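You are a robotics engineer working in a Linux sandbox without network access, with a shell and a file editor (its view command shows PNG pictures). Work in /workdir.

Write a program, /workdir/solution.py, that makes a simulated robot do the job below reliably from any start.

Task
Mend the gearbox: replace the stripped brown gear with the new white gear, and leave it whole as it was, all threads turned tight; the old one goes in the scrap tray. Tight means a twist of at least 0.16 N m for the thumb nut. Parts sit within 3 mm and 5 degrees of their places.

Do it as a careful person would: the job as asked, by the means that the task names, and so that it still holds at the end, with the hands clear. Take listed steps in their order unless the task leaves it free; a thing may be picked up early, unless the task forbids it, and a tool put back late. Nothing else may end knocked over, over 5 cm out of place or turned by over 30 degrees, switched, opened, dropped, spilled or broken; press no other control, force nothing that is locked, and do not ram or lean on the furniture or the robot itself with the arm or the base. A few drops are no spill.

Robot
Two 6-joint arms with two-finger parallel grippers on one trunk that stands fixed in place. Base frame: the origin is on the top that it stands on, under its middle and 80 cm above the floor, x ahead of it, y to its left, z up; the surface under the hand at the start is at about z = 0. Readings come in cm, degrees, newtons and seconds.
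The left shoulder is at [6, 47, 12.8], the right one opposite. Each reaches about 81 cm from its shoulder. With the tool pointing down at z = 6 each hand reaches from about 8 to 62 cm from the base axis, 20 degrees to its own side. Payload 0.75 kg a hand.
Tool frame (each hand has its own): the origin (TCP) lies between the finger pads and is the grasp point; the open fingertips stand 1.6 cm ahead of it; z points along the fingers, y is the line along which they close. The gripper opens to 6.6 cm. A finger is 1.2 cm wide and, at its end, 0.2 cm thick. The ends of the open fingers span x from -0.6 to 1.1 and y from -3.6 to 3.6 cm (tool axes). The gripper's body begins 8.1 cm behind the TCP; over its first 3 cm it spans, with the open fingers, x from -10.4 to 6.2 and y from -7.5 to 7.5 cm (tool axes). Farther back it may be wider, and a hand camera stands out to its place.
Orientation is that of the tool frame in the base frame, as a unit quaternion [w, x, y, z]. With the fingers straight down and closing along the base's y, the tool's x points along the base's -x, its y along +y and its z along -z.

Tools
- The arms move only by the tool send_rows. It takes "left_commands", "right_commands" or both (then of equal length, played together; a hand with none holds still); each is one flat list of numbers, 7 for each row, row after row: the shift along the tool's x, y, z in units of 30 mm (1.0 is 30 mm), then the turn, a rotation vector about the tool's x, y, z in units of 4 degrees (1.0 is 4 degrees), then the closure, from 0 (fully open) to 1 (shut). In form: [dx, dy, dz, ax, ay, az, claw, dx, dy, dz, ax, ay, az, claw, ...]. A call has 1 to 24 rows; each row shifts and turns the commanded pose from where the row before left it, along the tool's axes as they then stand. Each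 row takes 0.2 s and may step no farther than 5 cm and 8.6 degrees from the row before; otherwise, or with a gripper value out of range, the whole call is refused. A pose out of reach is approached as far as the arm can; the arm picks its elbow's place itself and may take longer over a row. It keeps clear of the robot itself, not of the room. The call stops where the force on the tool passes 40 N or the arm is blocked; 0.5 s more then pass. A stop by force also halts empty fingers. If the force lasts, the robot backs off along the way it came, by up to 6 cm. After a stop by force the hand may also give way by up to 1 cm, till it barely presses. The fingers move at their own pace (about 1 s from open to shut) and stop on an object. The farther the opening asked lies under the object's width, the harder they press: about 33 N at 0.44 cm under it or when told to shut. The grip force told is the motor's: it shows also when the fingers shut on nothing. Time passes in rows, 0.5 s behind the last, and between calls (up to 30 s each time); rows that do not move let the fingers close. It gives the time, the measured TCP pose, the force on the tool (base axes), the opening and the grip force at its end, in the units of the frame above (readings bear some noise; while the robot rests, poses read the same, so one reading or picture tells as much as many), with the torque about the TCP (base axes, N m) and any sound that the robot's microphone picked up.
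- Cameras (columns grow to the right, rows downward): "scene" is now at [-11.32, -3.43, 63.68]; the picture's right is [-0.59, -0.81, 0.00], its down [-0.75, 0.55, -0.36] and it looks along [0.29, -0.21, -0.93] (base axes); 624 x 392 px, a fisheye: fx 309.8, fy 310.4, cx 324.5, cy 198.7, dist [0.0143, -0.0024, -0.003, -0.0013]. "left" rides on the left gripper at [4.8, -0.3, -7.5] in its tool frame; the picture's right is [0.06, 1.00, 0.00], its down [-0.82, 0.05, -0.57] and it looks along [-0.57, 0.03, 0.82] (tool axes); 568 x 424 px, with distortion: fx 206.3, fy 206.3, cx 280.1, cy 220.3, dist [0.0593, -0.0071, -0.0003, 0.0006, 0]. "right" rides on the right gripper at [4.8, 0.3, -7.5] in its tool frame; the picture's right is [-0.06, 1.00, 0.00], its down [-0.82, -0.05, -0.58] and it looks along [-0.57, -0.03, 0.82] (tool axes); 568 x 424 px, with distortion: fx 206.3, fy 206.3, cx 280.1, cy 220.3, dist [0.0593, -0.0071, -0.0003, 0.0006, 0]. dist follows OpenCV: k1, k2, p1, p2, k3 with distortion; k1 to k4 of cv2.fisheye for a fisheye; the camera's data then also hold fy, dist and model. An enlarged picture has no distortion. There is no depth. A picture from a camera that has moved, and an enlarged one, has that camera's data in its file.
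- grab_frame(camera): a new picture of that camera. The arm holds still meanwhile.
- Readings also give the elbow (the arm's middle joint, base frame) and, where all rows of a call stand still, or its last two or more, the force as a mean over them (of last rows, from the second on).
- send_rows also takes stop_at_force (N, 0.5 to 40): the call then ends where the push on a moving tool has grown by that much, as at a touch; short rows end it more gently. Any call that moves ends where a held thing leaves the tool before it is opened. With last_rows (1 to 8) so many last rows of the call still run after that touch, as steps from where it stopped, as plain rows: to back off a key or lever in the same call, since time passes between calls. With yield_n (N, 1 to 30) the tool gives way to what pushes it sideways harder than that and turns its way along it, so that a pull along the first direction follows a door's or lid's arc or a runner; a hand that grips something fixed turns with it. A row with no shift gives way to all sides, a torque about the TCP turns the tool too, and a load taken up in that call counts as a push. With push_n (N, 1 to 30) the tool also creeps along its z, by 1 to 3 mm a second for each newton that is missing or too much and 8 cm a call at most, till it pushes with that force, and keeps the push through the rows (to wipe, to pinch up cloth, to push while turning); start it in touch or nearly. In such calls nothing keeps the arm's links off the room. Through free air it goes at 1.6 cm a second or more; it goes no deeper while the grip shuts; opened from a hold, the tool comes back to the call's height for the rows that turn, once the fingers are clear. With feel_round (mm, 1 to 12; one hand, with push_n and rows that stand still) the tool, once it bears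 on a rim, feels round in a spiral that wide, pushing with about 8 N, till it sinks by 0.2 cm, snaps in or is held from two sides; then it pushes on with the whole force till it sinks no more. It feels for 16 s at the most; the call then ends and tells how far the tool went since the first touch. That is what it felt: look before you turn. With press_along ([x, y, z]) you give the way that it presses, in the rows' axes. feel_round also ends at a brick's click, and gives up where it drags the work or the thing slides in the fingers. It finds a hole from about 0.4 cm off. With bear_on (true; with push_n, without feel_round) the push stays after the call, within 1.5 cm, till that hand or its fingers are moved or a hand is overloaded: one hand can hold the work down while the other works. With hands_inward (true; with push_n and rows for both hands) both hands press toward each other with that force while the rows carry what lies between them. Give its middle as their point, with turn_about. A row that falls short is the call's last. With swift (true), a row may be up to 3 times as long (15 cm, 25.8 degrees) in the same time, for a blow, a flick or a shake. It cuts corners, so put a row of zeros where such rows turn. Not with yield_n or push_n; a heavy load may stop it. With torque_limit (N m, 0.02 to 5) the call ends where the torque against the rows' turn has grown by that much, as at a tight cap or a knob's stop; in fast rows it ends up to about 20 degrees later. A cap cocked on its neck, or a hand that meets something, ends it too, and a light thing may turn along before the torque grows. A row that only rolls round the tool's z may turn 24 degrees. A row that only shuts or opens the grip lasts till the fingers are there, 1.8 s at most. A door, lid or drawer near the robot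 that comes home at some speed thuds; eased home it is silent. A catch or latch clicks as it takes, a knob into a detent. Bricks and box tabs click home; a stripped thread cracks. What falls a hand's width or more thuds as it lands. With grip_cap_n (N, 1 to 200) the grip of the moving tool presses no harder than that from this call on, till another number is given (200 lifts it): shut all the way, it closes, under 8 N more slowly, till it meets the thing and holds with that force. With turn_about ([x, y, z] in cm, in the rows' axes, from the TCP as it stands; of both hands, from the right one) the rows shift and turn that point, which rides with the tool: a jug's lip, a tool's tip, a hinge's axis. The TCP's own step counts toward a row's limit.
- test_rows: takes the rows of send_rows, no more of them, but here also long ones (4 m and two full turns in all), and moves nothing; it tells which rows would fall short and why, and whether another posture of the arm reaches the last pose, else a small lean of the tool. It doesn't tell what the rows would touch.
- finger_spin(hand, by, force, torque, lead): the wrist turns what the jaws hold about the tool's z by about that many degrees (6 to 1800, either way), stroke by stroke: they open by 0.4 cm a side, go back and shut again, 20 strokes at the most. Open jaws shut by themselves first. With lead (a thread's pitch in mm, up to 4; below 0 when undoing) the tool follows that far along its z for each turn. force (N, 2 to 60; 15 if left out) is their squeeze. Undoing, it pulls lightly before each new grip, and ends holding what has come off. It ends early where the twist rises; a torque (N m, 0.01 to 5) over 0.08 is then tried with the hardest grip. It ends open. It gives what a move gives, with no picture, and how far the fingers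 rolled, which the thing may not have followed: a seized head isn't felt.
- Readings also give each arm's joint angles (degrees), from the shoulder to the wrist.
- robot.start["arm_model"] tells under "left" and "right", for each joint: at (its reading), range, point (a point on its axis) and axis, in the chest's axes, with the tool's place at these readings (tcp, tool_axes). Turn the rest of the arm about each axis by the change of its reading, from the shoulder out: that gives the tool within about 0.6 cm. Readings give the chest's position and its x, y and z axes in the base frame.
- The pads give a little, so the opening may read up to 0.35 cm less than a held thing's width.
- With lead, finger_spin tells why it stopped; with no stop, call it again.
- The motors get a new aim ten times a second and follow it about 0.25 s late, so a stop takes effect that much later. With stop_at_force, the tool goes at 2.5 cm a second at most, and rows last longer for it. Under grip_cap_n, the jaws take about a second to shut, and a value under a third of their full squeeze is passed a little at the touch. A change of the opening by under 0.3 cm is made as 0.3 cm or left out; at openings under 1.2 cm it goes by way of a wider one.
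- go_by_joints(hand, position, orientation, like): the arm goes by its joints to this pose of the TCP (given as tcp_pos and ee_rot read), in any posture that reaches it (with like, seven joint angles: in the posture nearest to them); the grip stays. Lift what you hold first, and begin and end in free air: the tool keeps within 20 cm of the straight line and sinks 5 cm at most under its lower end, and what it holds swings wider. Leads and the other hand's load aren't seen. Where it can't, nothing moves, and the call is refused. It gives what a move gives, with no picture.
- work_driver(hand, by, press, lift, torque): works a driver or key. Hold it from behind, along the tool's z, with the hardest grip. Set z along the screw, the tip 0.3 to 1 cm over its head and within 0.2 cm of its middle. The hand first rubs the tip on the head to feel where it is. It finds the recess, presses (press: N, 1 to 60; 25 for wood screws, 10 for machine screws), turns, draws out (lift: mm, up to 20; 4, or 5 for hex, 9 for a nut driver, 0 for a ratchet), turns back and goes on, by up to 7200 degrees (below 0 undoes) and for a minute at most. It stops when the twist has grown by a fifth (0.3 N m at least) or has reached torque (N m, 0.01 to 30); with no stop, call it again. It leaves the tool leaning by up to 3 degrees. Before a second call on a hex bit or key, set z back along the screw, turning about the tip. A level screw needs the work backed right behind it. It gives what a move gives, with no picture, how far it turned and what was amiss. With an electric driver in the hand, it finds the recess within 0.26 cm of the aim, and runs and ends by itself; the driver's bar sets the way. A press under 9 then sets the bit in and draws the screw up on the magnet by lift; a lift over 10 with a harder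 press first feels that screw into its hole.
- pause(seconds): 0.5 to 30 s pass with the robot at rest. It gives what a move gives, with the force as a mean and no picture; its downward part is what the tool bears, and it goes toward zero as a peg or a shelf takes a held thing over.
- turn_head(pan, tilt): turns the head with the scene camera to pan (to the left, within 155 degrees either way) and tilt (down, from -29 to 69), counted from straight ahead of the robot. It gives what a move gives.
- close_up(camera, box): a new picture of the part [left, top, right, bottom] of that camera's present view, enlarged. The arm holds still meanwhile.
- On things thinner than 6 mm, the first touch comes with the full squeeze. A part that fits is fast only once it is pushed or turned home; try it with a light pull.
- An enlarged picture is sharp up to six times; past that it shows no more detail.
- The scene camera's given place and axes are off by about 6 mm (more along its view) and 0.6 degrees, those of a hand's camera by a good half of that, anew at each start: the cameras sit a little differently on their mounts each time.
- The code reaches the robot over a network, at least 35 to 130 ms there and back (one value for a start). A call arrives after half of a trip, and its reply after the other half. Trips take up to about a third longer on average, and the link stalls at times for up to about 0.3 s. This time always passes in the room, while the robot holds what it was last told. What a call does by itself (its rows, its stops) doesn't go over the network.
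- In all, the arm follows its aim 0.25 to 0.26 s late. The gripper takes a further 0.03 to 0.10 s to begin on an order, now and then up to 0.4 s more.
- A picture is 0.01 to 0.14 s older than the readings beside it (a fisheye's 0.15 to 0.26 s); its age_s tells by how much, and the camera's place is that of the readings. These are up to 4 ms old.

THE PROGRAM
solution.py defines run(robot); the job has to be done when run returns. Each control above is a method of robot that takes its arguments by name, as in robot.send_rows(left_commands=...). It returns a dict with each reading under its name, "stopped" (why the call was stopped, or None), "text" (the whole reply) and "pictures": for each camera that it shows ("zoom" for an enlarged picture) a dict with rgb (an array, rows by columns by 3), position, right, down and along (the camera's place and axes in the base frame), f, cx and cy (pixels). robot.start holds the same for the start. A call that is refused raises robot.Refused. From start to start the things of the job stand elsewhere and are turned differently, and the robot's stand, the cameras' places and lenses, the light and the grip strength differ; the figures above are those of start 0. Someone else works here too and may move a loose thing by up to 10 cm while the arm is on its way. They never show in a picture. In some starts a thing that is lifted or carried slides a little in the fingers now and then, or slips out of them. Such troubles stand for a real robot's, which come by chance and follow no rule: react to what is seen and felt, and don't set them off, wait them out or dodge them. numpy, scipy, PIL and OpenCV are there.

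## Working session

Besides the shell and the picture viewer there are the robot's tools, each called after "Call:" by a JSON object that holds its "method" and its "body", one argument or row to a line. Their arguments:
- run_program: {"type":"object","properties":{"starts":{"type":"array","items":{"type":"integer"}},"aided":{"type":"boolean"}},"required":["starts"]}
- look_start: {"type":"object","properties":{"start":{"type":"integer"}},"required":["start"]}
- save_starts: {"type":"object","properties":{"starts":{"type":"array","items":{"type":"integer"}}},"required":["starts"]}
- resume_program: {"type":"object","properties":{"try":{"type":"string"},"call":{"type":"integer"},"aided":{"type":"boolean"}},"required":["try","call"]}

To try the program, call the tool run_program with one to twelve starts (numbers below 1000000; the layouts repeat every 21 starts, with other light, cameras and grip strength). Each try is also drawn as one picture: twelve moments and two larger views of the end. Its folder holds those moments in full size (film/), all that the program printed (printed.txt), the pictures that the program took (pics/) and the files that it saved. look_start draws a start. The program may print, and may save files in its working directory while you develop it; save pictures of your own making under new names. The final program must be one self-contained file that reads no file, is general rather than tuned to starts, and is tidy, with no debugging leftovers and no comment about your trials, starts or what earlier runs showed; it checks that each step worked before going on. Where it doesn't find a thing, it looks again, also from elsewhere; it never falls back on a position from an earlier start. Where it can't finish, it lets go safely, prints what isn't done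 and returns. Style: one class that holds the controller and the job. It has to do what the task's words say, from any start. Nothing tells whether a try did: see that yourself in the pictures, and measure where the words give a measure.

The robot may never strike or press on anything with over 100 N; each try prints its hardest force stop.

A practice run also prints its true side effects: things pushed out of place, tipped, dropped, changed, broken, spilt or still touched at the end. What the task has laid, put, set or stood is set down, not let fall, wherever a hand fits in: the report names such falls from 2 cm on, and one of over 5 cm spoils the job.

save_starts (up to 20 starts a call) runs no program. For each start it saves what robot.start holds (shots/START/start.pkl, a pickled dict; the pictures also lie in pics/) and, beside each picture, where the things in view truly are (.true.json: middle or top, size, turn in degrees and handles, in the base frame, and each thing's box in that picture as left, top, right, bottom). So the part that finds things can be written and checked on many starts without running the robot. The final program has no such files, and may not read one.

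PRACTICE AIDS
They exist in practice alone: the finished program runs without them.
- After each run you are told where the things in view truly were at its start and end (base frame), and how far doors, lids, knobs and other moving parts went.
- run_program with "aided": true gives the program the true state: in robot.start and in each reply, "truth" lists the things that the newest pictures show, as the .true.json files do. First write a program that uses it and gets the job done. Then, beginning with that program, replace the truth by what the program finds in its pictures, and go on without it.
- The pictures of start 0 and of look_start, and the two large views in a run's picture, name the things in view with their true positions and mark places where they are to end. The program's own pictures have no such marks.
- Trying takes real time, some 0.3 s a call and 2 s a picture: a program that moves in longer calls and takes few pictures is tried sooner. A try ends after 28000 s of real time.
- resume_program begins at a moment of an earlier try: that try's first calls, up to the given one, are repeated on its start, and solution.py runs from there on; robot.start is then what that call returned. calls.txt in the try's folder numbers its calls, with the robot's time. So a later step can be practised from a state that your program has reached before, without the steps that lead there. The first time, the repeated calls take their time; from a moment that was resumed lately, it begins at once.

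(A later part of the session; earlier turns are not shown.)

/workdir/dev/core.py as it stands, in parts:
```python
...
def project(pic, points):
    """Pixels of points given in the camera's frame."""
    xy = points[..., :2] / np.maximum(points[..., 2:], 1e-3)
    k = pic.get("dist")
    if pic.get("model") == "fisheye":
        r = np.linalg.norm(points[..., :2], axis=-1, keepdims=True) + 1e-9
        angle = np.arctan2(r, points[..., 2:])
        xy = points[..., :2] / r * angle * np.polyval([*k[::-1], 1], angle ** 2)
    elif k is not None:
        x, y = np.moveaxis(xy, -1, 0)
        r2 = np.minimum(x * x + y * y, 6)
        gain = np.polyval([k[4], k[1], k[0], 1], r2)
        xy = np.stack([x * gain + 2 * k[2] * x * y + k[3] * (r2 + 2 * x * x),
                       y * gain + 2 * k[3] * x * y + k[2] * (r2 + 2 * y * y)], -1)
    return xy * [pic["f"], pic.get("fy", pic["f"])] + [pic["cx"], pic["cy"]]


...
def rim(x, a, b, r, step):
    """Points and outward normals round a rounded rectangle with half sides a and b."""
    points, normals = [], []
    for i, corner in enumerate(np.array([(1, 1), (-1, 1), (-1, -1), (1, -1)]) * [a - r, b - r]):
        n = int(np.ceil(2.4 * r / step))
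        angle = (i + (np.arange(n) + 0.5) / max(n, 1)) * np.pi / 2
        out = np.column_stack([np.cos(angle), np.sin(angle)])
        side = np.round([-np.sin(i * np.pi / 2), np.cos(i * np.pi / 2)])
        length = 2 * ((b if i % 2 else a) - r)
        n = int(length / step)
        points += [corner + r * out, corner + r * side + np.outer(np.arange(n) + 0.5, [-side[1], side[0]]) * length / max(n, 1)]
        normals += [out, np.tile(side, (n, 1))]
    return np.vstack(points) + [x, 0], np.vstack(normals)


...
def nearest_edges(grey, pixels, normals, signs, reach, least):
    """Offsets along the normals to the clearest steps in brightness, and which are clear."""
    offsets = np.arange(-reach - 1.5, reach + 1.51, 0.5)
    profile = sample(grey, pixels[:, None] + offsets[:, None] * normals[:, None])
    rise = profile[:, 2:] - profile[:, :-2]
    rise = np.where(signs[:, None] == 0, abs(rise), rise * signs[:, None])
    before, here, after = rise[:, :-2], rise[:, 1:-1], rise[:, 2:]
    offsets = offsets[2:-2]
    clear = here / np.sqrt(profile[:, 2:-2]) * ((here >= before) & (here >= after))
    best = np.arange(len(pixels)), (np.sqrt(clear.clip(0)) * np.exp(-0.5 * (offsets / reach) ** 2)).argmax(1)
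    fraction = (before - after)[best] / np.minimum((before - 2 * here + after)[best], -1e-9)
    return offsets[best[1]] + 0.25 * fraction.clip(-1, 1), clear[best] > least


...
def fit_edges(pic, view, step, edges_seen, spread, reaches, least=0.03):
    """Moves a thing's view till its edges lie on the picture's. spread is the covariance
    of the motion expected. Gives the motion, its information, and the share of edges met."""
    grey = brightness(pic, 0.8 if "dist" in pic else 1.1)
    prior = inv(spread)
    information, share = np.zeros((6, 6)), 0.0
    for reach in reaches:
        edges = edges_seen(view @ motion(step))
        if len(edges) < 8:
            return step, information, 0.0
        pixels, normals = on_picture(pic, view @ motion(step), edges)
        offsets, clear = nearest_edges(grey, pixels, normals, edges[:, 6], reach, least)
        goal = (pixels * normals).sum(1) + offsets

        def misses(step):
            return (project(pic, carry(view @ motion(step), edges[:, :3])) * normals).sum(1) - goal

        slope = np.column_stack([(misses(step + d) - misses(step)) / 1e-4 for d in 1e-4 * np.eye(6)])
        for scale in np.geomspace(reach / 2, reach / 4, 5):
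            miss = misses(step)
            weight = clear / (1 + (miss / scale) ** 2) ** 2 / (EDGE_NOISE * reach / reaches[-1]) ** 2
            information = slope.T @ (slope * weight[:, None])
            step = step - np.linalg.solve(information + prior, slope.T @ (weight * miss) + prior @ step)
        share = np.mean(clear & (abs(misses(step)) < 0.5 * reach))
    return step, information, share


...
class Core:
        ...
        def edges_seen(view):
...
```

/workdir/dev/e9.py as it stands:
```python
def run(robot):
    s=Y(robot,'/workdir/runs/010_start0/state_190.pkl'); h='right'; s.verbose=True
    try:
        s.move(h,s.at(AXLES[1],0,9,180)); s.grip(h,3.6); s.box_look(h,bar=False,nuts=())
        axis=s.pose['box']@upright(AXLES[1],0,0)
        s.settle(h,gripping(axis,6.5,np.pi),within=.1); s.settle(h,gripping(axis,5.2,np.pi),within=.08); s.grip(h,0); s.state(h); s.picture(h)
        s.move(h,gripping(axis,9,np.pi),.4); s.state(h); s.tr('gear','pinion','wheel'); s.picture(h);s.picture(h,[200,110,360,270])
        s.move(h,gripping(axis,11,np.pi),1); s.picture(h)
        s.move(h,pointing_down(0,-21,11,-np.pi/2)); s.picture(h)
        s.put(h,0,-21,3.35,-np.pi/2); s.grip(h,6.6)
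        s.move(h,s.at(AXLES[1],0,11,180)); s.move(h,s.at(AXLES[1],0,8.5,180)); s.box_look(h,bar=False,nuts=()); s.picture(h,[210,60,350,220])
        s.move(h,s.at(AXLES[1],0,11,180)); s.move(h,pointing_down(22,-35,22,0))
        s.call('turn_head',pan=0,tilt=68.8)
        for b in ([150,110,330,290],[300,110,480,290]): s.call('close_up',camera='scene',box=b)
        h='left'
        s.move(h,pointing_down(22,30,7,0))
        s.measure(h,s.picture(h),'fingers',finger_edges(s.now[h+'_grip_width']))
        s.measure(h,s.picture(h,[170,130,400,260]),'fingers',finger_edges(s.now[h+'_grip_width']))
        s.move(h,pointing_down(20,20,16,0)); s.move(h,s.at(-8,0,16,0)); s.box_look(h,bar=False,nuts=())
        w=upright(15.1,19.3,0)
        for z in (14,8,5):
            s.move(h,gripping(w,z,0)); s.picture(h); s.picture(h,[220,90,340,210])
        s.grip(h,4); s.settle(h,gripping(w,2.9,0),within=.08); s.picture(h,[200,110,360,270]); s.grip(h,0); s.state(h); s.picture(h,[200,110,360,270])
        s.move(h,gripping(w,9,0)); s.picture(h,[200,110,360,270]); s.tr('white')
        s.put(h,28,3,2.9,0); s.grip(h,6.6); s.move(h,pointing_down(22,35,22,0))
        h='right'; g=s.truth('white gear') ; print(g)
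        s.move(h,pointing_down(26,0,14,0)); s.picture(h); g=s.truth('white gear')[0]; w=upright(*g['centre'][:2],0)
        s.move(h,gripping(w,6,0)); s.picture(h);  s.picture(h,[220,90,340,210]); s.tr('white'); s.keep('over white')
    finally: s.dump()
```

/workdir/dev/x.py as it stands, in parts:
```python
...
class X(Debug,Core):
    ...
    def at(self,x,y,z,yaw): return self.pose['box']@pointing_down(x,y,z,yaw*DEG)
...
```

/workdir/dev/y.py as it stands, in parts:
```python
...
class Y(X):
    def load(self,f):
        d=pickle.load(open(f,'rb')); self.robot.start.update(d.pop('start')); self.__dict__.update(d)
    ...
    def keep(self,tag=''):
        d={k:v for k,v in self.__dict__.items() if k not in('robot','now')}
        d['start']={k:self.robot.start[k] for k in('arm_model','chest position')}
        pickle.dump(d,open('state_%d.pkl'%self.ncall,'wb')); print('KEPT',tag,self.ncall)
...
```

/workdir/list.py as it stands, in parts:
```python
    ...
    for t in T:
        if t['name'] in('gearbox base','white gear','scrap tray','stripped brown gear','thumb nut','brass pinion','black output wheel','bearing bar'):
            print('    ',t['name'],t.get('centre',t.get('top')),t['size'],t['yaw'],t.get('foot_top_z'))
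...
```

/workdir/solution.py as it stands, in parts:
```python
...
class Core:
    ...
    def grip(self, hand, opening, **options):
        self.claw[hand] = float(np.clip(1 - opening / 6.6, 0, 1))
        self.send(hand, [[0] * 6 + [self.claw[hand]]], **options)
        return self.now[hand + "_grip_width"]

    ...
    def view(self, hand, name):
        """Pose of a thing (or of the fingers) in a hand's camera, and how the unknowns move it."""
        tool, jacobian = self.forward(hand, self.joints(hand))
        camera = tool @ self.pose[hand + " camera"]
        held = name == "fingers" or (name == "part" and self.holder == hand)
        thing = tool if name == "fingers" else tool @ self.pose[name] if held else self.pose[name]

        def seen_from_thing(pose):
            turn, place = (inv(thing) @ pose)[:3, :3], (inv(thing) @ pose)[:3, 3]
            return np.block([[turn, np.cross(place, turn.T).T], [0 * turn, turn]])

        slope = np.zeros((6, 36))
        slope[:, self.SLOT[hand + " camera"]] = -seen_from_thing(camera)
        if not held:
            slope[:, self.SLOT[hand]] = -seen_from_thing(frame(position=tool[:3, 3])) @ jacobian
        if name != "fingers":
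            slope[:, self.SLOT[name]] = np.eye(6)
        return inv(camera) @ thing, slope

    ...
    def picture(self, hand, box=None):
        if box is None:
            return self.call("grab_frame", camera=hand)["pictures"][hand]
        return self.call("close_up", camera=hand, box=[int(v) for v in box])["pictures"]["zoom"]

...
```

```bash
mkdir -p /workdir/src; cd /workdir/src; cat > a_geometry.py <<'EOF'
"""Mends the gearbox: takes off the thumb nuts and the bearing bar, moves the brown gear
to the scrap tray, fits the white gear, and puts the bar and the nuts back, tight.

Lengths are in cm, angles in radians. Each thing has a frame at the middle of its
underside; the gearbox's x runs from the pinion to the wheel.
"""
import cv2
import numpy as np
from scipy.spatial.transform import Rotation

inv = np.linalg.inv
DEG = np.pi / 180


# ---------------------------------------------------------------- poses

def frame(rotation=None, position=(0, 0, 0)):
    pose = np.eye(4)
    if rotation is not None:
        pose[:3, :3] = rotation
    pose[:3, 3] = position
    return pose


def motion(step):
    """Pose of a motion given as shift and rotation vector."""
    return frame(cv2.Rodrigues(np.array(step[3:], float))[0], step[:3])


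def step_of(pose):
    return np.r_[pose[:3, 3], Rotation.from_matrix(pose[:3, :3]).as_rotvec()]


def upright(x=0.0, y=0.0, z=0.0, yaw=0.0):
    return motion([x, y, z, 0, 0, yaw])


def pointing_down(x, y, z, yaw):
    return upright(x, y, z, yaw) @ np.diag([-1.0, 1, -1, 1])


def yaw_of(pose):
    return np.arctan2(-pose[0, 1], pose[1, 1])


def wrap(angle, period=2 * np.pi):
    return (angle + period / 2) % period - period / 2


def carry(pose, points):
    return np.asarray(points) @ pose[:3, :3].T + pose[:3, 3]


# ---------------------------------------------------------------- shapes

def rim(a, b, r, step):
    """Points and outward normals round a rounded rectangle with half sides a and b."""
    points, normals = [], []
    for i, corner in enumerate(np.array([(1, 1), (-1, 1), (-1, -1), (1, -1)]) * [a - r, b - r]):
        n = int(np.ceil(2.4 * r / step))
        angle = (i + (np.arange(n) + 0.5) / max(n, 1)) * np.pi / 2
        out = np.column_stack([np.cos(angle), np.sin(angle)])
        side = np.round([-np.sin(i * np.pi / 2), np.cos(i * np.pi / 2)])
        length = 2 * ((b if i % 2 else a) - r)
        n = int(length / step)
        run = np.outer(np.arange(n) + 0.5, [-side[1], side[0]]) * length / max(n, 1)
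        points += [corner + r * out, corner + r * side + run]
        normals += [out, np.tile(side, (n, 1))]
    return np.vstack(points), np.vstack(normals)


def circle(r, step=0.1):
    return rim(r, r, r, step)


def teeth():
    """Points and outward normals on the flanks and roots of the 24 teeth."""
    gap = np.array([np.cos(7.5 * DEG), np.sin(7.5 * DEG)])
    points = np.array([[2.3, 0.14], [2.5, 0.098], [2.3, -0.14], [2.5, -0.098], 2.16 * gap])
    normals = np.array([[0, 1], [0.39, 0.92], [0, -1], [0.39, -0.92], gap])
    turns = [upright(yaw=k * 15 * DEG)[:2, :2] for k in range(24)]
    return tuple(np.vstack([part @ turn.T for turn in turns]) for part in (points, normals))


def edge(outline, z, sign, facing=0, x=0.0):
    """Edge samples: point, tangent, sign of the outward step in brightness (0 for either),
    and the side that shows (1 toward the eye, -1 away from it, 0 both)."""
    points, normals = outline
    one = np.ones(len(points))
    return np.column_stack([points + [x, 0], z * one, -normals[:, 1], normals[:, 0], 0 * one, sign * one, facing * one])


def silhouette(outline, height):
    """The edges of a dark prism on a bright ground."""
    return np.vstack([edge(outline, height, 1, -1), edge(outline, 0, 1, 1)])


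def drum(r, bottom, top, x=0.0):
    """A solid: middle's x, half sides, corner radius, bottom and top."""
    return x, r, r, r, bottom, top


def finger_edges(opening):
    rows = []
    for s in (1, -1):
        near, far = np.array([[0.96, s * opening / 2, 1.6], [-0.06, s * opening / 2, 1.6]])
        for start, run, way, spots in (
                (near + [0, s * 0.085, 0], np.array([0.25, s * 0.272, -1]), -s, np.linspace(0.15, 0.9, 9)),
                (far, near - far, -s, np.linspace(0.15, 0.85, 8)),
                (far, np.array([-0.166, 0, -1]), s, np.linspace(0.15, 2.5, 16))):
            rows += [[*(start + t * run), *(way * run), 1, 0] for t in spots]
    return np.array(rows)


def hides(solids, points, eye):
    """Which points are hidden from the eye by the solids."""
    hidden = np.zeros(len(points), bool)
    ray = eye - points
    for x, a, b, r, bottom, top in solids:
        near, far = (np.clip((z - points[:, 2]) / ray[:, 2], 0, 1) for z in (bottom, top))
        t = near[:, None] + (far - near)[:, None] * np.linspace(0, 1, 9)
        q = np.abs(points[:, None, :2] + t[..., None] * ray[:, None, :2] - [x, 0]) - [a - r, b - r]
        distance = np.linalg.norm(np.maximum(q, 0), axis=2) + np.minimum(q.max(2), 0) - r
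        hidden |= (distance.min(1) < 0.1) & (far > 5e-3)
    return hidden


def fingers_hide(points, eye, opening):
    hidden = np.zeros(len(points), bool)
    for back in np.linspace(-0.2, 7, 25):
        t = (1.6 - back - eye[2]) / (points[:, 2] - eye[2])
        x, y, _ = (eye + (points - eye) * t[:, None]).T
        out = abs(y) - opening / 2
        hidden |= ((t > 0) & (t < 1) & (out > -0.2) & (out < 0.5 + 0.45 * back)
                   & (x > -0.3 - 0.2 * back) & (x < 1.2 + 0.25 * back))
    return hidden


STUDS = (-8.82, 8.82)
AXLES = (-5.44, -1.61, 3.83)
STUD_TOP, AXLE_TOP, TEETH_TOP, THREAD_TOP = 6.9, 5.5, 3.33, 6.3
PITCH = 0.1
BORE = edge(circle(0.325), 2.4, 1)
GEAR_FACE = np.vstack([edge(teeth(), 1.0, -1), BORE])
BAR_SIDES = edge(rim(9.5, 1.11, 0, 0.4), 0.8, 0, -1)
BAR_HOLES = np.vstack([edge(circle(0.333), 0.8, 1, -1, x) for x in AXLES])
STUD_HOLES = np.vstack([edge(circle(0.35), 0.8, 1, -1, x) for x in STUDS])
AXLE_ENDS = np.vstack([edge(circle(0.3), 5.4, -1, 0, x) for x in AXLES])

# edges: what a picture shows of it; solids: what it hides; scale: plan cells per cm to
# search it in; period: the turn after which it looks the same; span: half length and
# radius of its footprint; seat: its x and z on the gearbox; hold: the TCP's height
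# over its underside when gripped.
NUT = dict(edges=np.vstack([silhouette(circle(1.16, 0.2), 1.4), edge(circle(0.33), 1.4, 1)]),
           solids=[drum(1.2, 0, 1.4)], scale=8, period=DEG, span=(0, 1.2), hold=1.85)
GEAR = dict(solids=[drum(2.6, 0, 1), drum(1.1, 1, 2.4)], scale=10, period=15 * DEG, span=(0, 2.6),
            seat=(AXLES[1], 2.3), hold=2.9)
THINGS = {
    "gearbox": dict(edges=np.vstack([edge(rim(10.5, 4, 0.82, 0.3), 1.97, 1, -1), edge(rim(10.45, 3.95, 0.8, 0.3), 0, 1, 1)]),
                    solids=[drum(1.6, 2.3, 3.3, AXLES[0]), drum(3.2, 2.3, 3.3, AXLES[2]),
                            *(drum(0.8, 2, 4.9, x) for x in STUDS)],
                    scale=2.5, period=np.pi, span=(6.8, 4.6)),
    "tray": dict(edges=silhouette(rim(6, 4.5, 0.8, 0.3), 2.6), solids=[], scale=2.5, period=np.pi, span=(2.2, 5.3)),
    "bar": dict(edges=np.vstack([BAR_SIDES[abs(BAR_SIDES[:, 4]) < 0.5], BAR_HOLES, STUD_HOLES]),
                solids=[(0, 10, 1.1, 0, 0, 0.8)], scale=6, period=2 * np.pi, span=(9.2, 1.3), seat=(0, 4.9), hold=1.78),
    "first nut": dict(NUT, seat=(STUDS[0], 5.7)),
    "second nut": dict(NUT, seat=(STUDS[1], 5.7)),
    "brown gear": dict(GEAR, edges=np.vstack([silhouette(teeth(), 1.0), BORE])),
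    "white gear": dict(GEAR, edges=GEAR_FACE),
}
NUTS = ("first nut", "second nut")


# ---------------------------------------------------------------- pictures

def camera_pose(pic):
    axes = np.column_stack([pic["right"], pic["down"], pic["along"]])
    return frame(Rotation.from_matrix(axes).as_matrix(), pic["position"])


def project(pic, points):
    """Pixels of points given in the camera's frame."""
    xy = points[..., :2] / np.maximum(points[..., 2:], 1e-3)
    k = pic.get("dist")
    if pic.get("model") == "fisheye":
        r = np.linalg.norm(points[..., :2], axis=-1, keepdims=True) + 1e-9
        angle = np.arctan2(r, points[..., 2:])
        xy = points[..., :2] / r * angle * np.polyval([*k[::-1], 1], angle ** 2)
    elif k is not None:
        x, y = np.moveaxis(xy, -1, 0)
        r2 = np.minimum(x * x + y * y, 6)
        gain = np.polyval([k[4], k[1], k[0], 1], r2)
        xy = np.stack([x * gain + 2 * k[2] * x * y + k[3] * (r2 + 2 * x * x),
                       y * gain + 2 * k[3] * x * y + k[2] * (r2 + 2 * y * y)], -1)
    return xy * [pic["f"], pic.get("fy", pic["f"])] + [pic["cx"], pic["cy"]]


def sample(image, pixels):
    return cv2.remap(image, pixels.astype(np.float32), None, cv2.INTER_LINEAR, borderMode=cv2.BORDER_REPLICATE)


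def inside(pic, pixels, margin=7):
    size = np.array(pic["rgb"].shape[1::-1])
    return ((pixels > margin) & (pixels < size - margin)).all(-1)


def colours(pic, blur):
    return cv2.GaussianBlur(pic["rgb"].astype(np.float32) / 255 + 0.02, (0, 0), blur)


def grid(window, scale):
    """The x and y of a plan's cells; window is least x, least y, most x, most y."""
    return np.stack(np.meshgrid(*(np.arange(window[i], window[i + 2] + 1e-6, 1 / scale) for i in (0, 1))), -1)


def plan(pic, view, cells, z):
    """The picture's colours at the cells on the level z of a frame, and which cells it shows."""
    pixels = project(pic, carry(view, np.dstack([cells, np.full(cells.shape[:2], z)])))
    zoom = pic["f"] / np.linalg.norm(view[:3, 3]) * (cells[0, 1, 0] - cells[0, 0, 0])
    return sample(colours(pic, 0.6 * max(zoom, 1)), pixels), inside(pic, pixels)


def search(shots, edges, window, turns, scale):
    """How well the edges fit with their middle at each cell of the window, and at which
    turn best. shots are pictures, each with its view of the window's frame."""
    edges = edges[edges[:, 6] != 0]
    margin = int(np.hypot(edges[:, 0], edges[:, 1]).max() * scale) + 1
    cells = grid(np.add(window, np.array([-1, -1, 1, 1]) * margin / scale), scale)
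    slopes = {}
    for z in set(edges[:, 2]):
        slopes[z] = np.zeros(cells.shape, np.float32)
        for pic, view in shots:
            colour, shown = plan(pic, view, cells, z)
            slope = np.dstack(np.gradient(np.log(colour.mean(2)))[::-1])
            slopes[z][shown] = (slope / (np.linalg.norm(slope, axis=2, keepdims=True) + 0.05))[shown]
    cells = cells[margin:-margin, margin:-margin]
    best, best_turn = np.full((2, *cells.shape[:2]), -1.0)
    for turn in turns:
        spin, score = upright(yaw=turn)[:2, :2], 0
        for z, slope in slopes.items():
            level = edges[edges[:, 2] == z]
            column, row = (np.round(level[:, :2] @ spin.T * scale).astype(int) + margin).T
            kernel = np.zeros((2 * margin + 1, 2 * margin + 1, 2), np.float32)
            np.add.at(kernel, (row, column), level[:, [4, 3]] * [1, -1] * level[:, 6:7] @ spin.T / len(edges))
            score = score + cv2.matchTemplate(slope, kernel, cv2.TM_CCORR)
        best_turn[score > best] = turn
        best = np.maximum(best, score)
    return cells, best, best_turn


def nearest_edges(grey, pixels, normals, signs, reach):
    """Offsets along the normals to the clearest steps in brightness, and which are clear."""
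    offsets = np.arange(-reach - 1.5, reach + 1.51, 0.5)
    profile = sample(grey, pixels[:, None] + offsets[:, None] * normals[:, None])
    rise = profile[:, 2:] - profile[:, :-2]
    rise = np.where(signs[:, None] == 0, abs(rise), rise * signs[:, None])
    before, here, after = rise[:, :-2], rise[:, 1:-1], rise[:, 2:]
    offsets = offsets[2:-2]
    clear = here / np.sqrt(profile[:, 2:-2]) * ((here >= before) & (here >= after))
    best = np.arange(len(pixels)), (np.sqrt(clear.clip(0)) * np.exp(-0.5 * (offsets / reach) ** 2)).argmax(1)
    fraction = (before - after)[best] / np.minimum((before - 2 * here + after)[best], -1e-9)
    return offsets[best[1]] + 0.25 * fraction.clip(-1, 1), clear[best] > 0.015


def fit_edges(pic, view, step, edges_seen, spread, reaches):
    """Moves a thing's view till its edges lie on the picture's. spread is the covariance
    of the motion expected. Gives the motion, its information, and the share of edges met."""
    grey = colours(pic, 0.8 if "dist" in pic else 1.1).mean(2)
    prior = inv(spread)
    information, share = np.zeros((6, 6)), 0.0
    for reach in reaches:
        moved = view @ motion(step)
        edges = edges_seen(moved)
        if len(edges) < 12:
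            return step, information, 0.0
        pixels = project(pic, carry(moved, edges[:, :3]))
        along = project(pic, carry(moved, edges[:, :3] + 0.01 * edges[:, 3:6])) - pixels
        normals = along[:, ::-1] * [-1, 1] / (np.linalg.norm(along, axis=1, keepdims=True) + 1e-12)
        offsets, clear = nearest_edges(grey, pixels, normals, edges[:, 6], reach)
        goal = (pixels * normals).sum(1) + offsets

        def misses(step):
            return (project(pic, carry(view @ motion(step), edges[:, :3])) * normals).sum(1) - goal

        slope = np.column_stack([(misses(step + d) - misses(step)) / 1e-4 for d in 1e-4 * np.eye(6)])
        for scale in np.geomspace(reach / 2, reach / 4, 5):
            miss = misses(step)
            weight = clear / (1 + (miss / scale) ** 2) ** 2 / (1.2 * reach / reaches[-1]) ** 2
            information = slope.T @ (slope * weight[:, None])
            step = step - np.linalg.solve(information + prior, slope.T @ (weight * miss) + prior @ step)
        share = np.mean(clear & (abs(misses(step)) < 0.5 * reach))
    return step, information, share
EOF
cat > ../dev/s1.py <<'EOF'
import sys,time,pickle,json; sys.path.insert(0,'/workdir/src')
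from a_geometry import *
np.set_printoptions(precision=2,suppress=True,linewidth=200)
log=pickle.load(open('/workdir/runs/011_start0/log.pkl','rb'))
pics=[e[2]['pictures']['zoom'] for e in log if e[0]=='close_up' and e[1]['camera']=='scene']
shots=[(p,inv(camera_pose(p))) for p in pics]
for name,th in THINGS.items():
    t=time.time()
    R=np.hypot(*th['edges'][:,:2].T).max()
    turns=np.arange(0,th['period'],1.3/th['scale']/R)
    cells,sc,tu=search(shots,th['edges'],(-9,-40,35,40),turns,th['scale'])
    o=[]
    for k in range(4):
        i=np.unravel_index(sc.argmax(),sc.shape); o.append('%s %.0f: %.2f'%(cells[i],tu[i]/DEG,sc[i])); sc[np.linalg.norm(cells-cells[i],axis=2)<2.5]=-1
    print(name,len(turns),'%.1fs'%(time.time()-t),' | '.join(o))
EOF
python3 ../dev/s1.py
```

```text
gearbox 67 0.9s [19.4 -9.6] 78: 0.62 | [20.2 -6.8] 81: 0.47 | [ 20.2 -12. ] 65: 0.43 | [-5.  -0.4] 3: 0.41
tray 44 0.5s [  0.6 -21.6] 91: 0.77 | [ 18.6 -14.4] 79: 0.55 | [-0.6 -0. ] 0: 0.53 | [20.6 -5.2] 79: 0.52
bar 272 6.0s [ 21.67 -30.33] 179: 0.82 | [  6.33 -17.67] 15: 0.48 | [ 18.67 -19.5 ] 262: 0.45 | [ 24.17 -29.  ] 359: 0.43
first nut 1 0.4s [  9.75 -16.5 ] 0: 0.70 | [  9.62 -21.75] 0: 0.66 | [  4.25 -26.5 ] 0: 0.42 | [  4.5  -16.12] 0: 0.40
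second nut 1 0.4s [  9.75 -16.5 ] 0: 0.70 | [  9.62 -21.75] 0: 0.66 | [  4.25 -26.5 ] 0: 0.42 | [  4.5  -16.12] 0: 0.40
brown gear 6 1.7s [15.6 18.9] 6: 0.35 | [  0.1 -21.1] 15: 0.22 | [ 18.8 -13.4] 6: 0.20 | [ 17.4 -18.2] 9: 0.18
white gear 6 1.1s [15.6 18.9] 12: 0.61 | [  0.1 -21.2] 6: 0.59 | [20.7 -8.2] 3: 0.19 | [23.1 -4. ] 12: 0.19
```

```bash
cd /workdir/src; python3 - <<'EOF'
s=open('a_geometry.py').read()
s=s.replace('''# over its underside when gripped.
''','''# over its underside when gripped; aside: how the hand steps aside to see its seat.
''')
s=s.replace('span=(0, 1.2), hold=1.85)','span=(0, 1.2), tint="dark", hold=1.85, aside=(-2, 0))')
s=s.replace('seat=(AXLES[1], 2.3), hold=2.9)','seat=(AXLES[1], 2.3), hold=2.9, aside=(-3.5, 0))')
s=s.replace('span=(6.8, 4.6))','span=(6.8, 4.6), tint="dark")').replace('span=(2.2, 5.3))','span=(2.2, 5.3), tint="red")')
s=s.replace('span=(9.2, 1.3), seat=(0, 4.9), hold=1.78)','span=(9.2, 1.3), tint="any",\n                seat=(0, 4.9), hold=1.78, aside=(0, 2.8))')
s=s.replace('[silhouette(teeth(), 1.0), BORE]))','[silhouette(teeth(), 1.0), BORE]), tint="dark")').replace('edges=GEAR_FACE)','edges=GEAR_FACE, tint="light")')
open('a_geometry.py','w').write(s)
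EOF
cat > b_arm.py <<'EOF'


# ---------------------------------------------------------------- the robot

SIDE = {"left": 1, "right": -1}
JOINTS = [0, 1, 3, 4, 5, 6]
FRICTION = np.array([0.28, 0.33, 0.4, 0.15, 0.15, 0.22]) * DEG
ROLL = 164 * DEG
REACH = 54
PAD = 0.35
OPEN = 3.8
CLEAR = 8.2
BENCH = (-10, -42, 38, 42)


def gripping(pose, height, yaw=0.0):
    """The tool's pose with the middle of its pads on the pose's z axis."""
    return pose @ pointing_down(0, 0, height, yaw) @ upright(-PAD)


class Mender:
    """The controller and the job. One Kalman filter holds the errors of the joint readings
    and of the cameras' mounts, and the poses of the things. A step that fails raises
    RuntimeError; the job then clears the hands, looks again and repeats it."""

    def __init__(self, robot):
        self.robot = robot
        self.now = dict(robot.start)
        self.model = robot.start["arm_model"]
        self.chest = robot.start["chest position"]
        self.offset = {hand: np.zeros(6) for hand in SIDE}
        self.lag = {hand: np.zeros(6) for hand in SIDE}
        self.claw = {hand: 0.0 for hand in SIDE}
        self.calibrated, self.parked = set(), set()
        self.pose = {name: np.eye(4) for name in THINGS}
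        self.place = dict.fromkeys(THINGS, "gearbox") | dict.fromkeys(("gearbox", "tray", "white gear"), "table")
        self.rise = dict.fromkeys(THINGS, 0.0)
        self.mesh = 0.0
        self.clearance = None
        unknowns = [*SIDE, *(hand + " camera" for hand in SIDE), *THINGS]
        self.slot = {name: slice(6 * i, 6 * i + 6) for i, name in enumerate(unknowns)}
        self.spread = 1e-8 * np.eye(6 * len(unknowns))
        for hand in SIDE:
            self.pose[hand + " camera"] = inv(self.read_pose(hand)) @ camera_pose(robot.start["pictures"][hand])
            self.doubt(hand, np.array([1.5, 1.2, 1.2]) * DEG, [2.2, 2.2, 3])
            self.doubt(hand + " camera", 0.3, 0.25)

    # ------------------------------------------------------------ arms

    def call(self, name, **arguments):
        reply = getattr(self.robot, name)(**arguments)
        self.now.update(reply)
        return reply

    def read_pose(self, hand):
        rotation = Rotation.from_quat(np.roll(self.now[hand + "_ee_rot"], -1))
        return frame(rotation.as_matrix(), self.now[hand + "_tcp_pos"])

    def forward(self, hand, joints):
        """The tool's pose at these joint angles, and its Jacobian."""
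        model = self.model[hand]
        pose = frame(position=self.chest)
        axes, pivots = [], []
        for j, angle in zip(JOINTS, joints):
            axis, point = np.array(model["axis"][j]), np.array(model["point"][j])
            axes.append(pose[:3, :3] @ axis)
            pivots.append(carry(pose, point))
            turn = cv2.Rodrigues(axis / np.linalg.norm(axis) * (angle - model["at"][j] * DEG))[0]
            pose = pose @ frame(turn, point - turn @ point)
        left, _, right = np.linalg.svd(np.transpose(model["tool_axes"]))
        pose = pose @ frame(left @ right, model["tcp"])
        return pose, np.vstack([np.cross(axes, pose[:3, 3] - pivots).T, np.transpose(axes)])

    def inverse(self, hand, pose, joints):
        """Joint angles near the given ones that bring the tool to the pose."""
        for _ in range(40):
            reached, jacobian = self.forward(hand, joints)
            miss = (reached[:3, :3] @ step_of(inv(reached) @ pose).reshape(2, 3).T).T.ravel()
            step = np.linalg.solve(jacobian, miss)
            joints = joints + step / max(1, 4 * abs(step).max())
            if abs(step).max() < 1e-5:
                return joints
        raise RuntimeError(f"the {hand} arm doesn't reach {pose[:3, 3].round(1)}")

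    def joints(self, hand):
        """True joint angles, as far as the filter knows."""
        read = np.array(self.now[hand + "_joint angles"])[JOINTS] * DEG
        return self.inverse(hand, self.read_pose(hand), read) + self.offset[hand]

    def tool(self, hand):
        return self.forward(hand, self.joints(hand))[0]

    def bearing(self, hand, pose):
        """Level distance and direction from the shoulder to a pose."""
        x, y = pose[:2, 3] - self.model[hand]["point"][0][:2]
        return np.hypot(x, y), np.arctan2(y, x)

    def roll(self, hand):
        """The wrist's roll, counterclockwise from above."""
        return SIDE[hand] * self.now[hand + "_joint angles"][6] * DEG

    def roll_at(self, hand, pose):
        return wrap(yaw_of(pose) - self.bearing(hand, pose)[1])

    def send(self, hand, rows, **options):
        """Plays rows; tells whether they ran to their end."""
        before = self.joints(hand)
        reply = self.call("send_rows", **{hand + "_commands": np.ravel(rows).tolist()}, **options)
        moved = min(abs(self.joints(hand) - before)[:5].max(), 30 * DEG)
        self.spread[self.slot[hand], self.slot[hand]] += np.eye(6) * ((0.03 * DEG) ** 2 + 0.002 * DEG * moved)
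        self.parked.discard(hand)
        if reply["stopped"]:
            self.lag[hand] = np.zeros(6)
        name = self.held(hand)
        if name and self.now[hand + "_grip_width"] < 1:
            self.leave(name)
            raise RuntimeError(f"the {name} slipped out of the fingers")
        return not reply["stopped"]

    def follow(self, hand, path, **options):
        """Takes the arm through these true joint angles, leading each joint by its friction."""
        start = self.joints(hand)
        last, lag = start, self.lag[hand]
        aim = self.forward(hand, start - self.offset[hand] + lag)[0]
        rows = []
        for joints in path:
            reach = self.bearing(hand, self.forward(hand, joints)[0])[0]
            band = FRICTION * [1, max(1, reach / 18 - 0.8), 1, 1, 1, 1]
            lag = band * np.clip((joints - last) / (0.05 * DEG), -1, 1)
            pose = self.forward(hand, joints - self.offset[hand] + lag)[0]
            rows.append([*(step_of(inv(aim) @ pose) / np.repeat([3, 4 * DEG], 3)), self.claw[hand]])
            aim, last = pose, joints
        if not all(self.send(hand, rows[i:i + 24], **options) for i in range(0, len(rows), 24)):
            return False
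        end = self.joints(hand)
        sliding = (end - start) * np.sign(lag) > 0.1 * DEG
        self.lag[hand] = np.where(sliding, lag, np.clip(lag + last - end, -band, band))
        return True

    def move(self, hand, *goals, pace=2.5, **options):
        """Goes in straight lines through the goals, pace cm a row, the wrist within its range."""
        path = [self.joints(hand)]
        for goal in goals:
            start = self.forward(hand, path[-1])[0]
            turn = wrap(yaw_of(goal) - yaw_of(start))
            swing = wrap(self.bearing(hand, goal)[1] - self.bearing(hand, start)[1])
            roll = SIDE[hand] * (path[-1][5] - self.offset[hand][5]) + turn - swing
            turn += wrap(roll) - roll
            lean = step_of(inv(upright(yaw=turn) @ start) @ goal)[3:]
            shift = goal[:3, 3] - start[:3, 3]
            n = int(max(np.linalg.norm(shift), (abs(turn) + np.linalg.norm(lean)) / (2.6 * DEG)) / pace) + 1
            for t in np.arange(1, n + 1) / n:
                pose = upright(yaw=t * turn) @ start @ motion([0, 0, 0, *(t * lean)])
                pose[:3, 3] = start[:3, 3] + t * shift
                path.append(self.inverse(hand, pose, path[-1]))
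        return self.follow(hand, path[1:], **options)

    def go(self, hand, *goals, pace=2.5):
        if not self.move(hand, *goals, pace=pace):
            raise RuntimeError(f"the {hand} arm was stopped on its way")

    def settle(self, hand, goal, within=0.05, tries=8):
        """Corrects the tool onto the goal; the wrist, which sticks least, does the last bit."""
        for _ in range(tries):
            joints = self.joints(hand)
            pose, jacobian = self.forward(hand, joints)
            miss = goal[:3, 3] - pose[:3, 3]
            level = abs(miss[2]) < 0.12 and np.linalg.norm(step_of(inv(pose) @ goal)[3:]) < 0.7 * DEG
            turn = wrap(yaw_of(goal) - yaw_of(pose))
            if level and np.hypot(*miss[:2]) < within and abs(turn) < within / 10:
                return
            if level and np.hypot(*miss[:2]) < 0.14:
                joints[3:] += np.linalg.solve(jacobian[[0, 1, 5], 3:], [*miss[:2], turn])
                self.follow(hand, [joints])
            else:
                self.go(hand, goal, pace=0.8)

    def ease(self, hand, goal, pace=0.2):
        """Goes up or down to the goal till something resists; gives the height still to go."""
        for _ in range(3):
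            before = self.tool(hand)[2, 3]
            through = self.move(hand, goal, pace=pace, stop_at_force=7)
            height = self.tool(hand)[2, 3]
            if through or abs(height - before) < 0.15 or abs(height - goal[2, 3]) < 0.15:
                break
        return abs(height - goal[2, 3])

    def grip(self, hand, opening, **options):
        self.claw[hand] = 1 - opening / 6.6
        self.send(hand, [[0] * 6 + [self.claw[hand]]], **options)
        return self.now[hand + "_grip_width"]

    def travel(self, hand, goal):
        """Rises clear of the work, goes round the mast and comes down on the goal."""
        name = self.held(hand)
        height = CLEAR + (THINGS[name]["hold"] if name else 1.6)
        start = self.tool(hand)
        first, last = (upright(z=max(0, height - pose[2, 3])) @ pose for pose in (start, goal))
        if first[2, 3] - start[2, 3] > 1:
            self.go(hand, first, pace=1.5)
        run = (last - first)[:3, 3]
        t = -first[:2, 3] @ run[:2] / (run[:2] @ run[:2] + 1e-6)
        nearest = first[:3, 3] + t * run
        via = []
        if 0.1 < t < 0.9 and np.hypot(*nearest[:2]) < 14:
            angle = np.arctan2(nearest[1], abs(nearest[0]))
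            via = [pointing_down(15 * np.cos(angle), 15 * np.sin(angle), nearest[2], 0)]
            roll = (1 - t) * self.roll(hand) + t * self.roll_at(hand, last)
            via[0] = via[0] @ upright(yaw=-roll - self.bearing(hand, via[0])[1])
        self.go(hand, *via, last)
        if last[2, 3] - goal[2, 3] > 0.3:
            self.go(hand, goal, pace=1.5)

    def park(self, hand):
        """Takes a hand out of the other's way and out of the scene camera's view."""
        if hand not in self.parked:
            rest = pointing_down(23, 35 * SIDE[hand], 20, 0)
            self.travel(hand, rest)
            self.parked.add(hand)

    def withdraw(self, hand):
        """Lifts a hand from wherever it starts over the bench's tall things, and parks it."""
        start = self.tool(hand)
        if start[0, 3] > 30:
            reach, direction = self.bearing(hand, start)
            back = max(0, reach - 42)
            high = upright(-back * np.cos(direction), -back * np.sin(direction), max(0, 32 - start[2, 3])) @ start
            self.go(hand, high, pointing_down(23, 35 * SIDE[hand], 31, 0))
        self.park(hand)
EOF
cat > c_sight.py <<'EOF'

    # ------------------------------------------------------------ what is where

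    def held(self, hand):
        return next((name for name, place in self.place.items() if place == hand), None)

    def seat(self, name):
        """A part's pose on the gearbox, in the gearbox's frame."""
        x, z = THINGS[name]["seat"]
        return upright(x, 0, z + self.rise[name], self.mesh if "gear" in name else 0)

    def where(self, name):
        place = self.place[name]
        if place == "gearbox":
            return self.pose["gearbox"] @ self.seat(name)
        return self.tool(place) @ self.pose[name] if place in SIDE else self.pose[name]

    def leave(self, name, place="table"):
        """Notes that a held part now lies under the hand."""
        pose = self.where(name)
        self.pose[name] = upright(*pose[:2, 3], 0.4 if place == "tray" else 0, yaw_of(pose))
        self.place[name] = place
        self.doubt(name, [0.3, 0.3, 0.03], [0.1, 0.1, 2])

    def doubt(self, name, shift, turn, afresh=True):
        """Sets, or adds to, the uncertainty of a pose: cm along and degrees about its axes."""
        slot = self.slot[name]
        if afresh:
            self.spread[slot, :] = self.spread[:, slot] = 0
        self.spread[slot, slot] += np.diag(np.r_[np.ones(3) * shift, np.ones(3) * turn * DEG] ** 2)

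    def view(self, hand, name):
        """Pose of a thing (or of the fingers) in a hand's camera, and how the unknowns move it."""
        tool, jacobian = self.forward(hand, self.joints(hand))
        camera = tool @ self.pose[hand + " camera"]
        thing = tool if name == "fingers" else self.where(name)

        def seen_from_thing(pose):
            turn, place = (inv(thing) @ pose)[:3, :3], (inv(thing) @ pose)[:3, 3]
            return np.block([[turn, np.cross(place, turn.T).T], [0 * turn, turn]])

        slope = np.zeros((6, len(self.spread)))
        slope[:, self.slot[hand + " camera"]] = -seen_from_thing(camera)
        if name != "fingers":
            slope[:, self.slot[name]] = np.eye(6)
            if self.place[name] != hand:
                slope[:, self.slot[hand]] = -seen_from_thing(frame(position=tool[:3, 3])) @ jacobian
        return inv(camera) @ thing, slope

    def learn(self, slope, step, information):
        expected = slope @ self.spread @ slope.T + 1e-10 * np.eye(6)
        gain = self.spread @ slope.T @ inv(expected)
        self.spread -= gain @ (expected - inv(inv(expected) + information)) @ gain.T
        self.spread = (self.spread + self.spread.T) / 2
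        change = gain @ step
        for name, slot in self.slot.items():
            if name in SIDE:
                self.offset[name] += change[slot]
            else:
                self.pose[name] = self.pose[name] @ motion(change[slot])

    def outline(self, name):
        """The edges that a thing shows as it now stands."""
        if name != "gearbox":
            return GEAR_FACE if name == "brown gear" and self.place[name] != "table" else THINGS[name]["edges"]
        if self.place["bar"] != "gearbox":
            return np.vstack([THINGS[name]["edges"], AXLE_ENDS])
        parts = [part for part in ("bar", *NUTS) if self.place[part] == "gearbox"]
        shown = [THINGS[part]["edges"] + [*self.seat(part)[:3, 3], 0, 0, 0, 0, 0] for part in parts]
        return np.vstack([THINGS[name]["edges"], *shown])

    def measure(self, hand, pic, name, enough=0.55):
        """Fits a thing's edges in a hand's picture and learns from the fit, if it is good."""
        view, slope = self.view(hand, name)
        expected = slope @ self.spread @ slope.T + 1e-10 * np.eye(6)
        mount, opening = self.pose[hand + " camera"], self.now[hand + "_grip_width"]
        edges = finger_edges(opening) if name == "fingers" else self.outline(name)
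        screens = [(inv(self.where(other)) @ self.where(name), THINGS[other]["solids"])
                   for other in THINGS if name != "fingers" and self.place[other] in (*SIDE, "table", "gearbox")]

        def edges_seen(view):
            eye = inv(view)[:3, 3]
            ray = eye - edges[:, :3]
            points = carry(view, edges[:, :3])
            shown = edges[:, 7] * (ray[:, 0] * edges[:, 4] - ray[:, 1] * edges[:, 3]) * np.sign(eye[2]) >= 0
            shown &= (points[:, 2] > 2) & inside(pic, project(pic, points))
            if screens:
                shown &= ~fingers_hide(carry(mount, points), mount[:3, 3], opening)
            for pose, solids in screens:
                shown &= ~hides(solids, carry(pose, edges[:, :3]), carry(pose, eye))
            return edges[shown]

        seen = edges_seen(view)
        if len(seen) < 12:
            return False
        zoom = pic["f"] / np.linalg.norm(view[:3, 3])
        loose, askew = 3 * np.sqrt([expected.diagonal()[:2].max(), expected[5, 5]])
        fine = 2.0 if "dist" in pic else 3.0
        start, reach = np.zeros(6), 40 if name == "fingers" else loose * zoom
        if name != "fingers" and reach > 2 * fine:
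            scale, turns = THINGS[name]["scale"], self.turns(name, askew)
            cells, score, turn = search([(pic, view)], seen, loose * np.array([-1, -1, 1, 1]), turns, scale)
            best = np.unravel_index(score.argmax(), score.shape)
            start, reach = np.r_[cells[best], 0, 0, 0, turn[best]], min(reach, 2 * zoom / scale)
        reaches = np.geomspace(max(reach, 2 * fine), fine, 6)
        step, information, share = fit_edges(pic, view, start, edges_seen, expected, reaches)
        self.fitted(pic, view, step, edges_seen, expected, name, share)
        if share < enough:
            return False
        self.learn(slope, step, information)
        return True

    def fitted(self, *_):
        pass

    @staticmethod
    def turns(name, most):
        """The turns at which to try a thing's edges."""
        thing = THINGS[name]
        most = min(most, thing["period"] / 2)
        n = int(most * thing["scale"] * sum(thing["span"]) / 1.2 + 0.5)
        return np.arange(-n, n + 1) * most / (n + 0.5)

    def picture(self, camera, box=None):
        if box is None:
            return self.call("grab_frame", camera=camera)["pictures"][camera]
        return self.call("close_up", camera=camera, box=[int(v) for v in box])["pictures"]["zoom"]

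    def box_round(self, camera, points):
        """The part of a camera's picture that shows these points of its frame."""
        pic = self.robot.start["pictures"][camera]
        pixels = project(pic, points).clip(0, pic["rgb"].shape[1::-1])
        return [*pixels.min(0), *pixels.max(0)]

    def look(self, hand, name):
        """Measures a thing with a hand's camera, the small ones enlarged."""
        length, radius = THINGS[name]["span"]
        if length:
            return self.measure(hand, self.picture(hand), name)
        view, slope = self.view(hand, name)
        radius += 0.8 + 2 * np.sqrt((slope @ self.spread @ slope.T).diagonal()[:2].max())
        ring = edge(circle(radius, 1), 1, 0)[:, :3]
        box = self.box_round(hand, carry(view, ring))
        return min(box[2] - box[0], box[3] - box[1]) > 20 and self.measure(hand, self.picture(hand, box), name)

    def see(self, hand, name):
        """Measures a thing that may have shifted a little since it was last seen."""
        held = self.place[name] == hand
        for shift, turn in ((0.04, 0.3), (0.3, 4)):
            if held:
                self.doubt(name, shift * np.array([1, 0.3, 1]), turn * np.array([0.5, 2, 0.5]), afresh=False)
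            else:
                self.doubt(name, [shift, shift, 0], [0, 0, turn / 2], afresh=False)
            if self.look(hand, name):
                return
        raise RuntimeError(f"the {name} isn't seen where it should be")

    def survey(self):
        """Finds the loose things and the free room on the bench with the scene camera."""
        for hand in SIDE:
            self.park(hand)
        self.call("turn_head", pan=0, tilt=68.5)
        eye = inv(camera_pose(self.picture("scene")))
        shots = []
        for side in SIDE.values():
            half = grid((BENCH[0], 0, BENCH[2], BENCH[3] + 3), 1).reshape(-1, 2) * [1, side] - [0, 2 * side]
            pic = self.picture("scene", self.box_round("scene", carry(eye, np.pad(half, ((0, 0), (0, 1))))))
            shots.append((pic, inv(camera_pose(pic))))
        tints = self.tints(shots)
        bare = tints["light"].astype(np.uint8)
        self.clearance = cv2.distanceTransform(np.pad(bare[1:-1, 1:-1], 1), cv2.DIST_L2, 5) / 2
        first = not self.calibrated
        for name in THINGS:
            if self.place[name] == "table":
                self.find(name, shots, tints)
        if first:
            self.orient(shots)

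    @staticmethod
    def tints(shots):
        """Masks of the bench's plan, two cells to the cm."""
        cells = grid(BENCH, 2)
        shade = np.zeros((*cells.shape[:2], 3), np.float32)
        for pic, view in shots:
            colour, shown = plan(pic, view, cells, 1.0)
            shade[shown] = colour[shown] / np.percentile(colour[shown], 65, axis=0)
        return dict(light=shade.min(2) > 0.62, dark=shade.min(2) < 0.62, any=shade.max(2) > 0,
                    red=shade[..., 0] > 1.7 * shade[..., 1:].max(2))

    @staticmethod
    def on_plan(image, points):
        return sample(image.astype(np.float32), 2 * (np.atleast_3d(points.T).T.reshape(-1, points.shape[-2], 2) - BENCH[:2]))

    def find(self, name, shots, tints):
        thing = THINGS[name]
        cells, score, turn = search(shots, thing["edges"], BENCH, self.turns(name, np.pi), thing["scale"])
        size = int(2 * thing["span"][1]) | 1
        score += 0.4 * (self.on_plan(cv2.blur(tints[thing["tint"]] * 1.0, (size, size)), cells) - 1)
        known = self.pose[name]
        if self.calibrated:
            score -= 0.004 * np.linalg.norm(cells - known[:2, 3], axis=2).clip(0, 15)
        for other in NUTS:
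            if name in NUTS and other != name:
                score[np.linalg.norm(cells - self.where(other)[:2, 3], axis=2) < 1.5] = 0
        best = np.unravel_index(score.argmax(), score.shape)
        print(f"{name} at {cells[best].round(1)}, match {score[best]:.2f}")
        if score[best] > 0.3:
            yaw = yaw_of(known) + wrap(turn[best] - yaw_of(known), thing["period"])
            self.pose[name] = upright(*cells[best], 0, yaw)
            self.doubt(name, [0.7, 0.7, 0.02], [0.05, 0.05, 3])
        elif not self.calibrated:
            raise RuntimeError(f"the {name} isn't found")

    def orient(self, shots):
        """Turns the gearbox's frame so that the brass pinion and the brown gear lie at -x."""
        cells = grid((-8, -2.6, 8, 2.6), 4)
        lean = 0
        for pic, view in shots:
            colour, shown = plan(pic, view @ self.pose["gearbox"], cells, TEETH_TOP)
            warmth = np.log(colour[..., 0] / colour[..., 2])
            lean += ((warmth - np.median(warmth) - 0.15).clip(0) * cells[..., 0])[shown].sum()
        if lean > 0:
            self.pose["gearbox"] = self.pose["gearbox"] @ upright(yaw=np.pi)

    def room(self, points, but=None):
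        """Distance from points of the bench to the nearest thing."""
        room = self.on_plan(self.clearance, points).reshape(points.shape[:-1]) if but is None else np.inf
        for name, thing in THINGS.items():
            if self.place[name] == "table" and name != but:
                length, radius = thing["span"]
                x, y = np.moveaxis((points - self.pose[name][:2, 3]) @ self.pose[name][:2, :2], -1, 0)
                room = np.minimum(room, np.hypot((abs(x) - length).clip(0), y) - radius)
        return room

    def free_spot(self, span, near, hands):
        """A bare place for a footprint, near a pose and in easy reach of these hands."""
        length, radius = span
        cells = grid((0, -36, 30, 36), 1)
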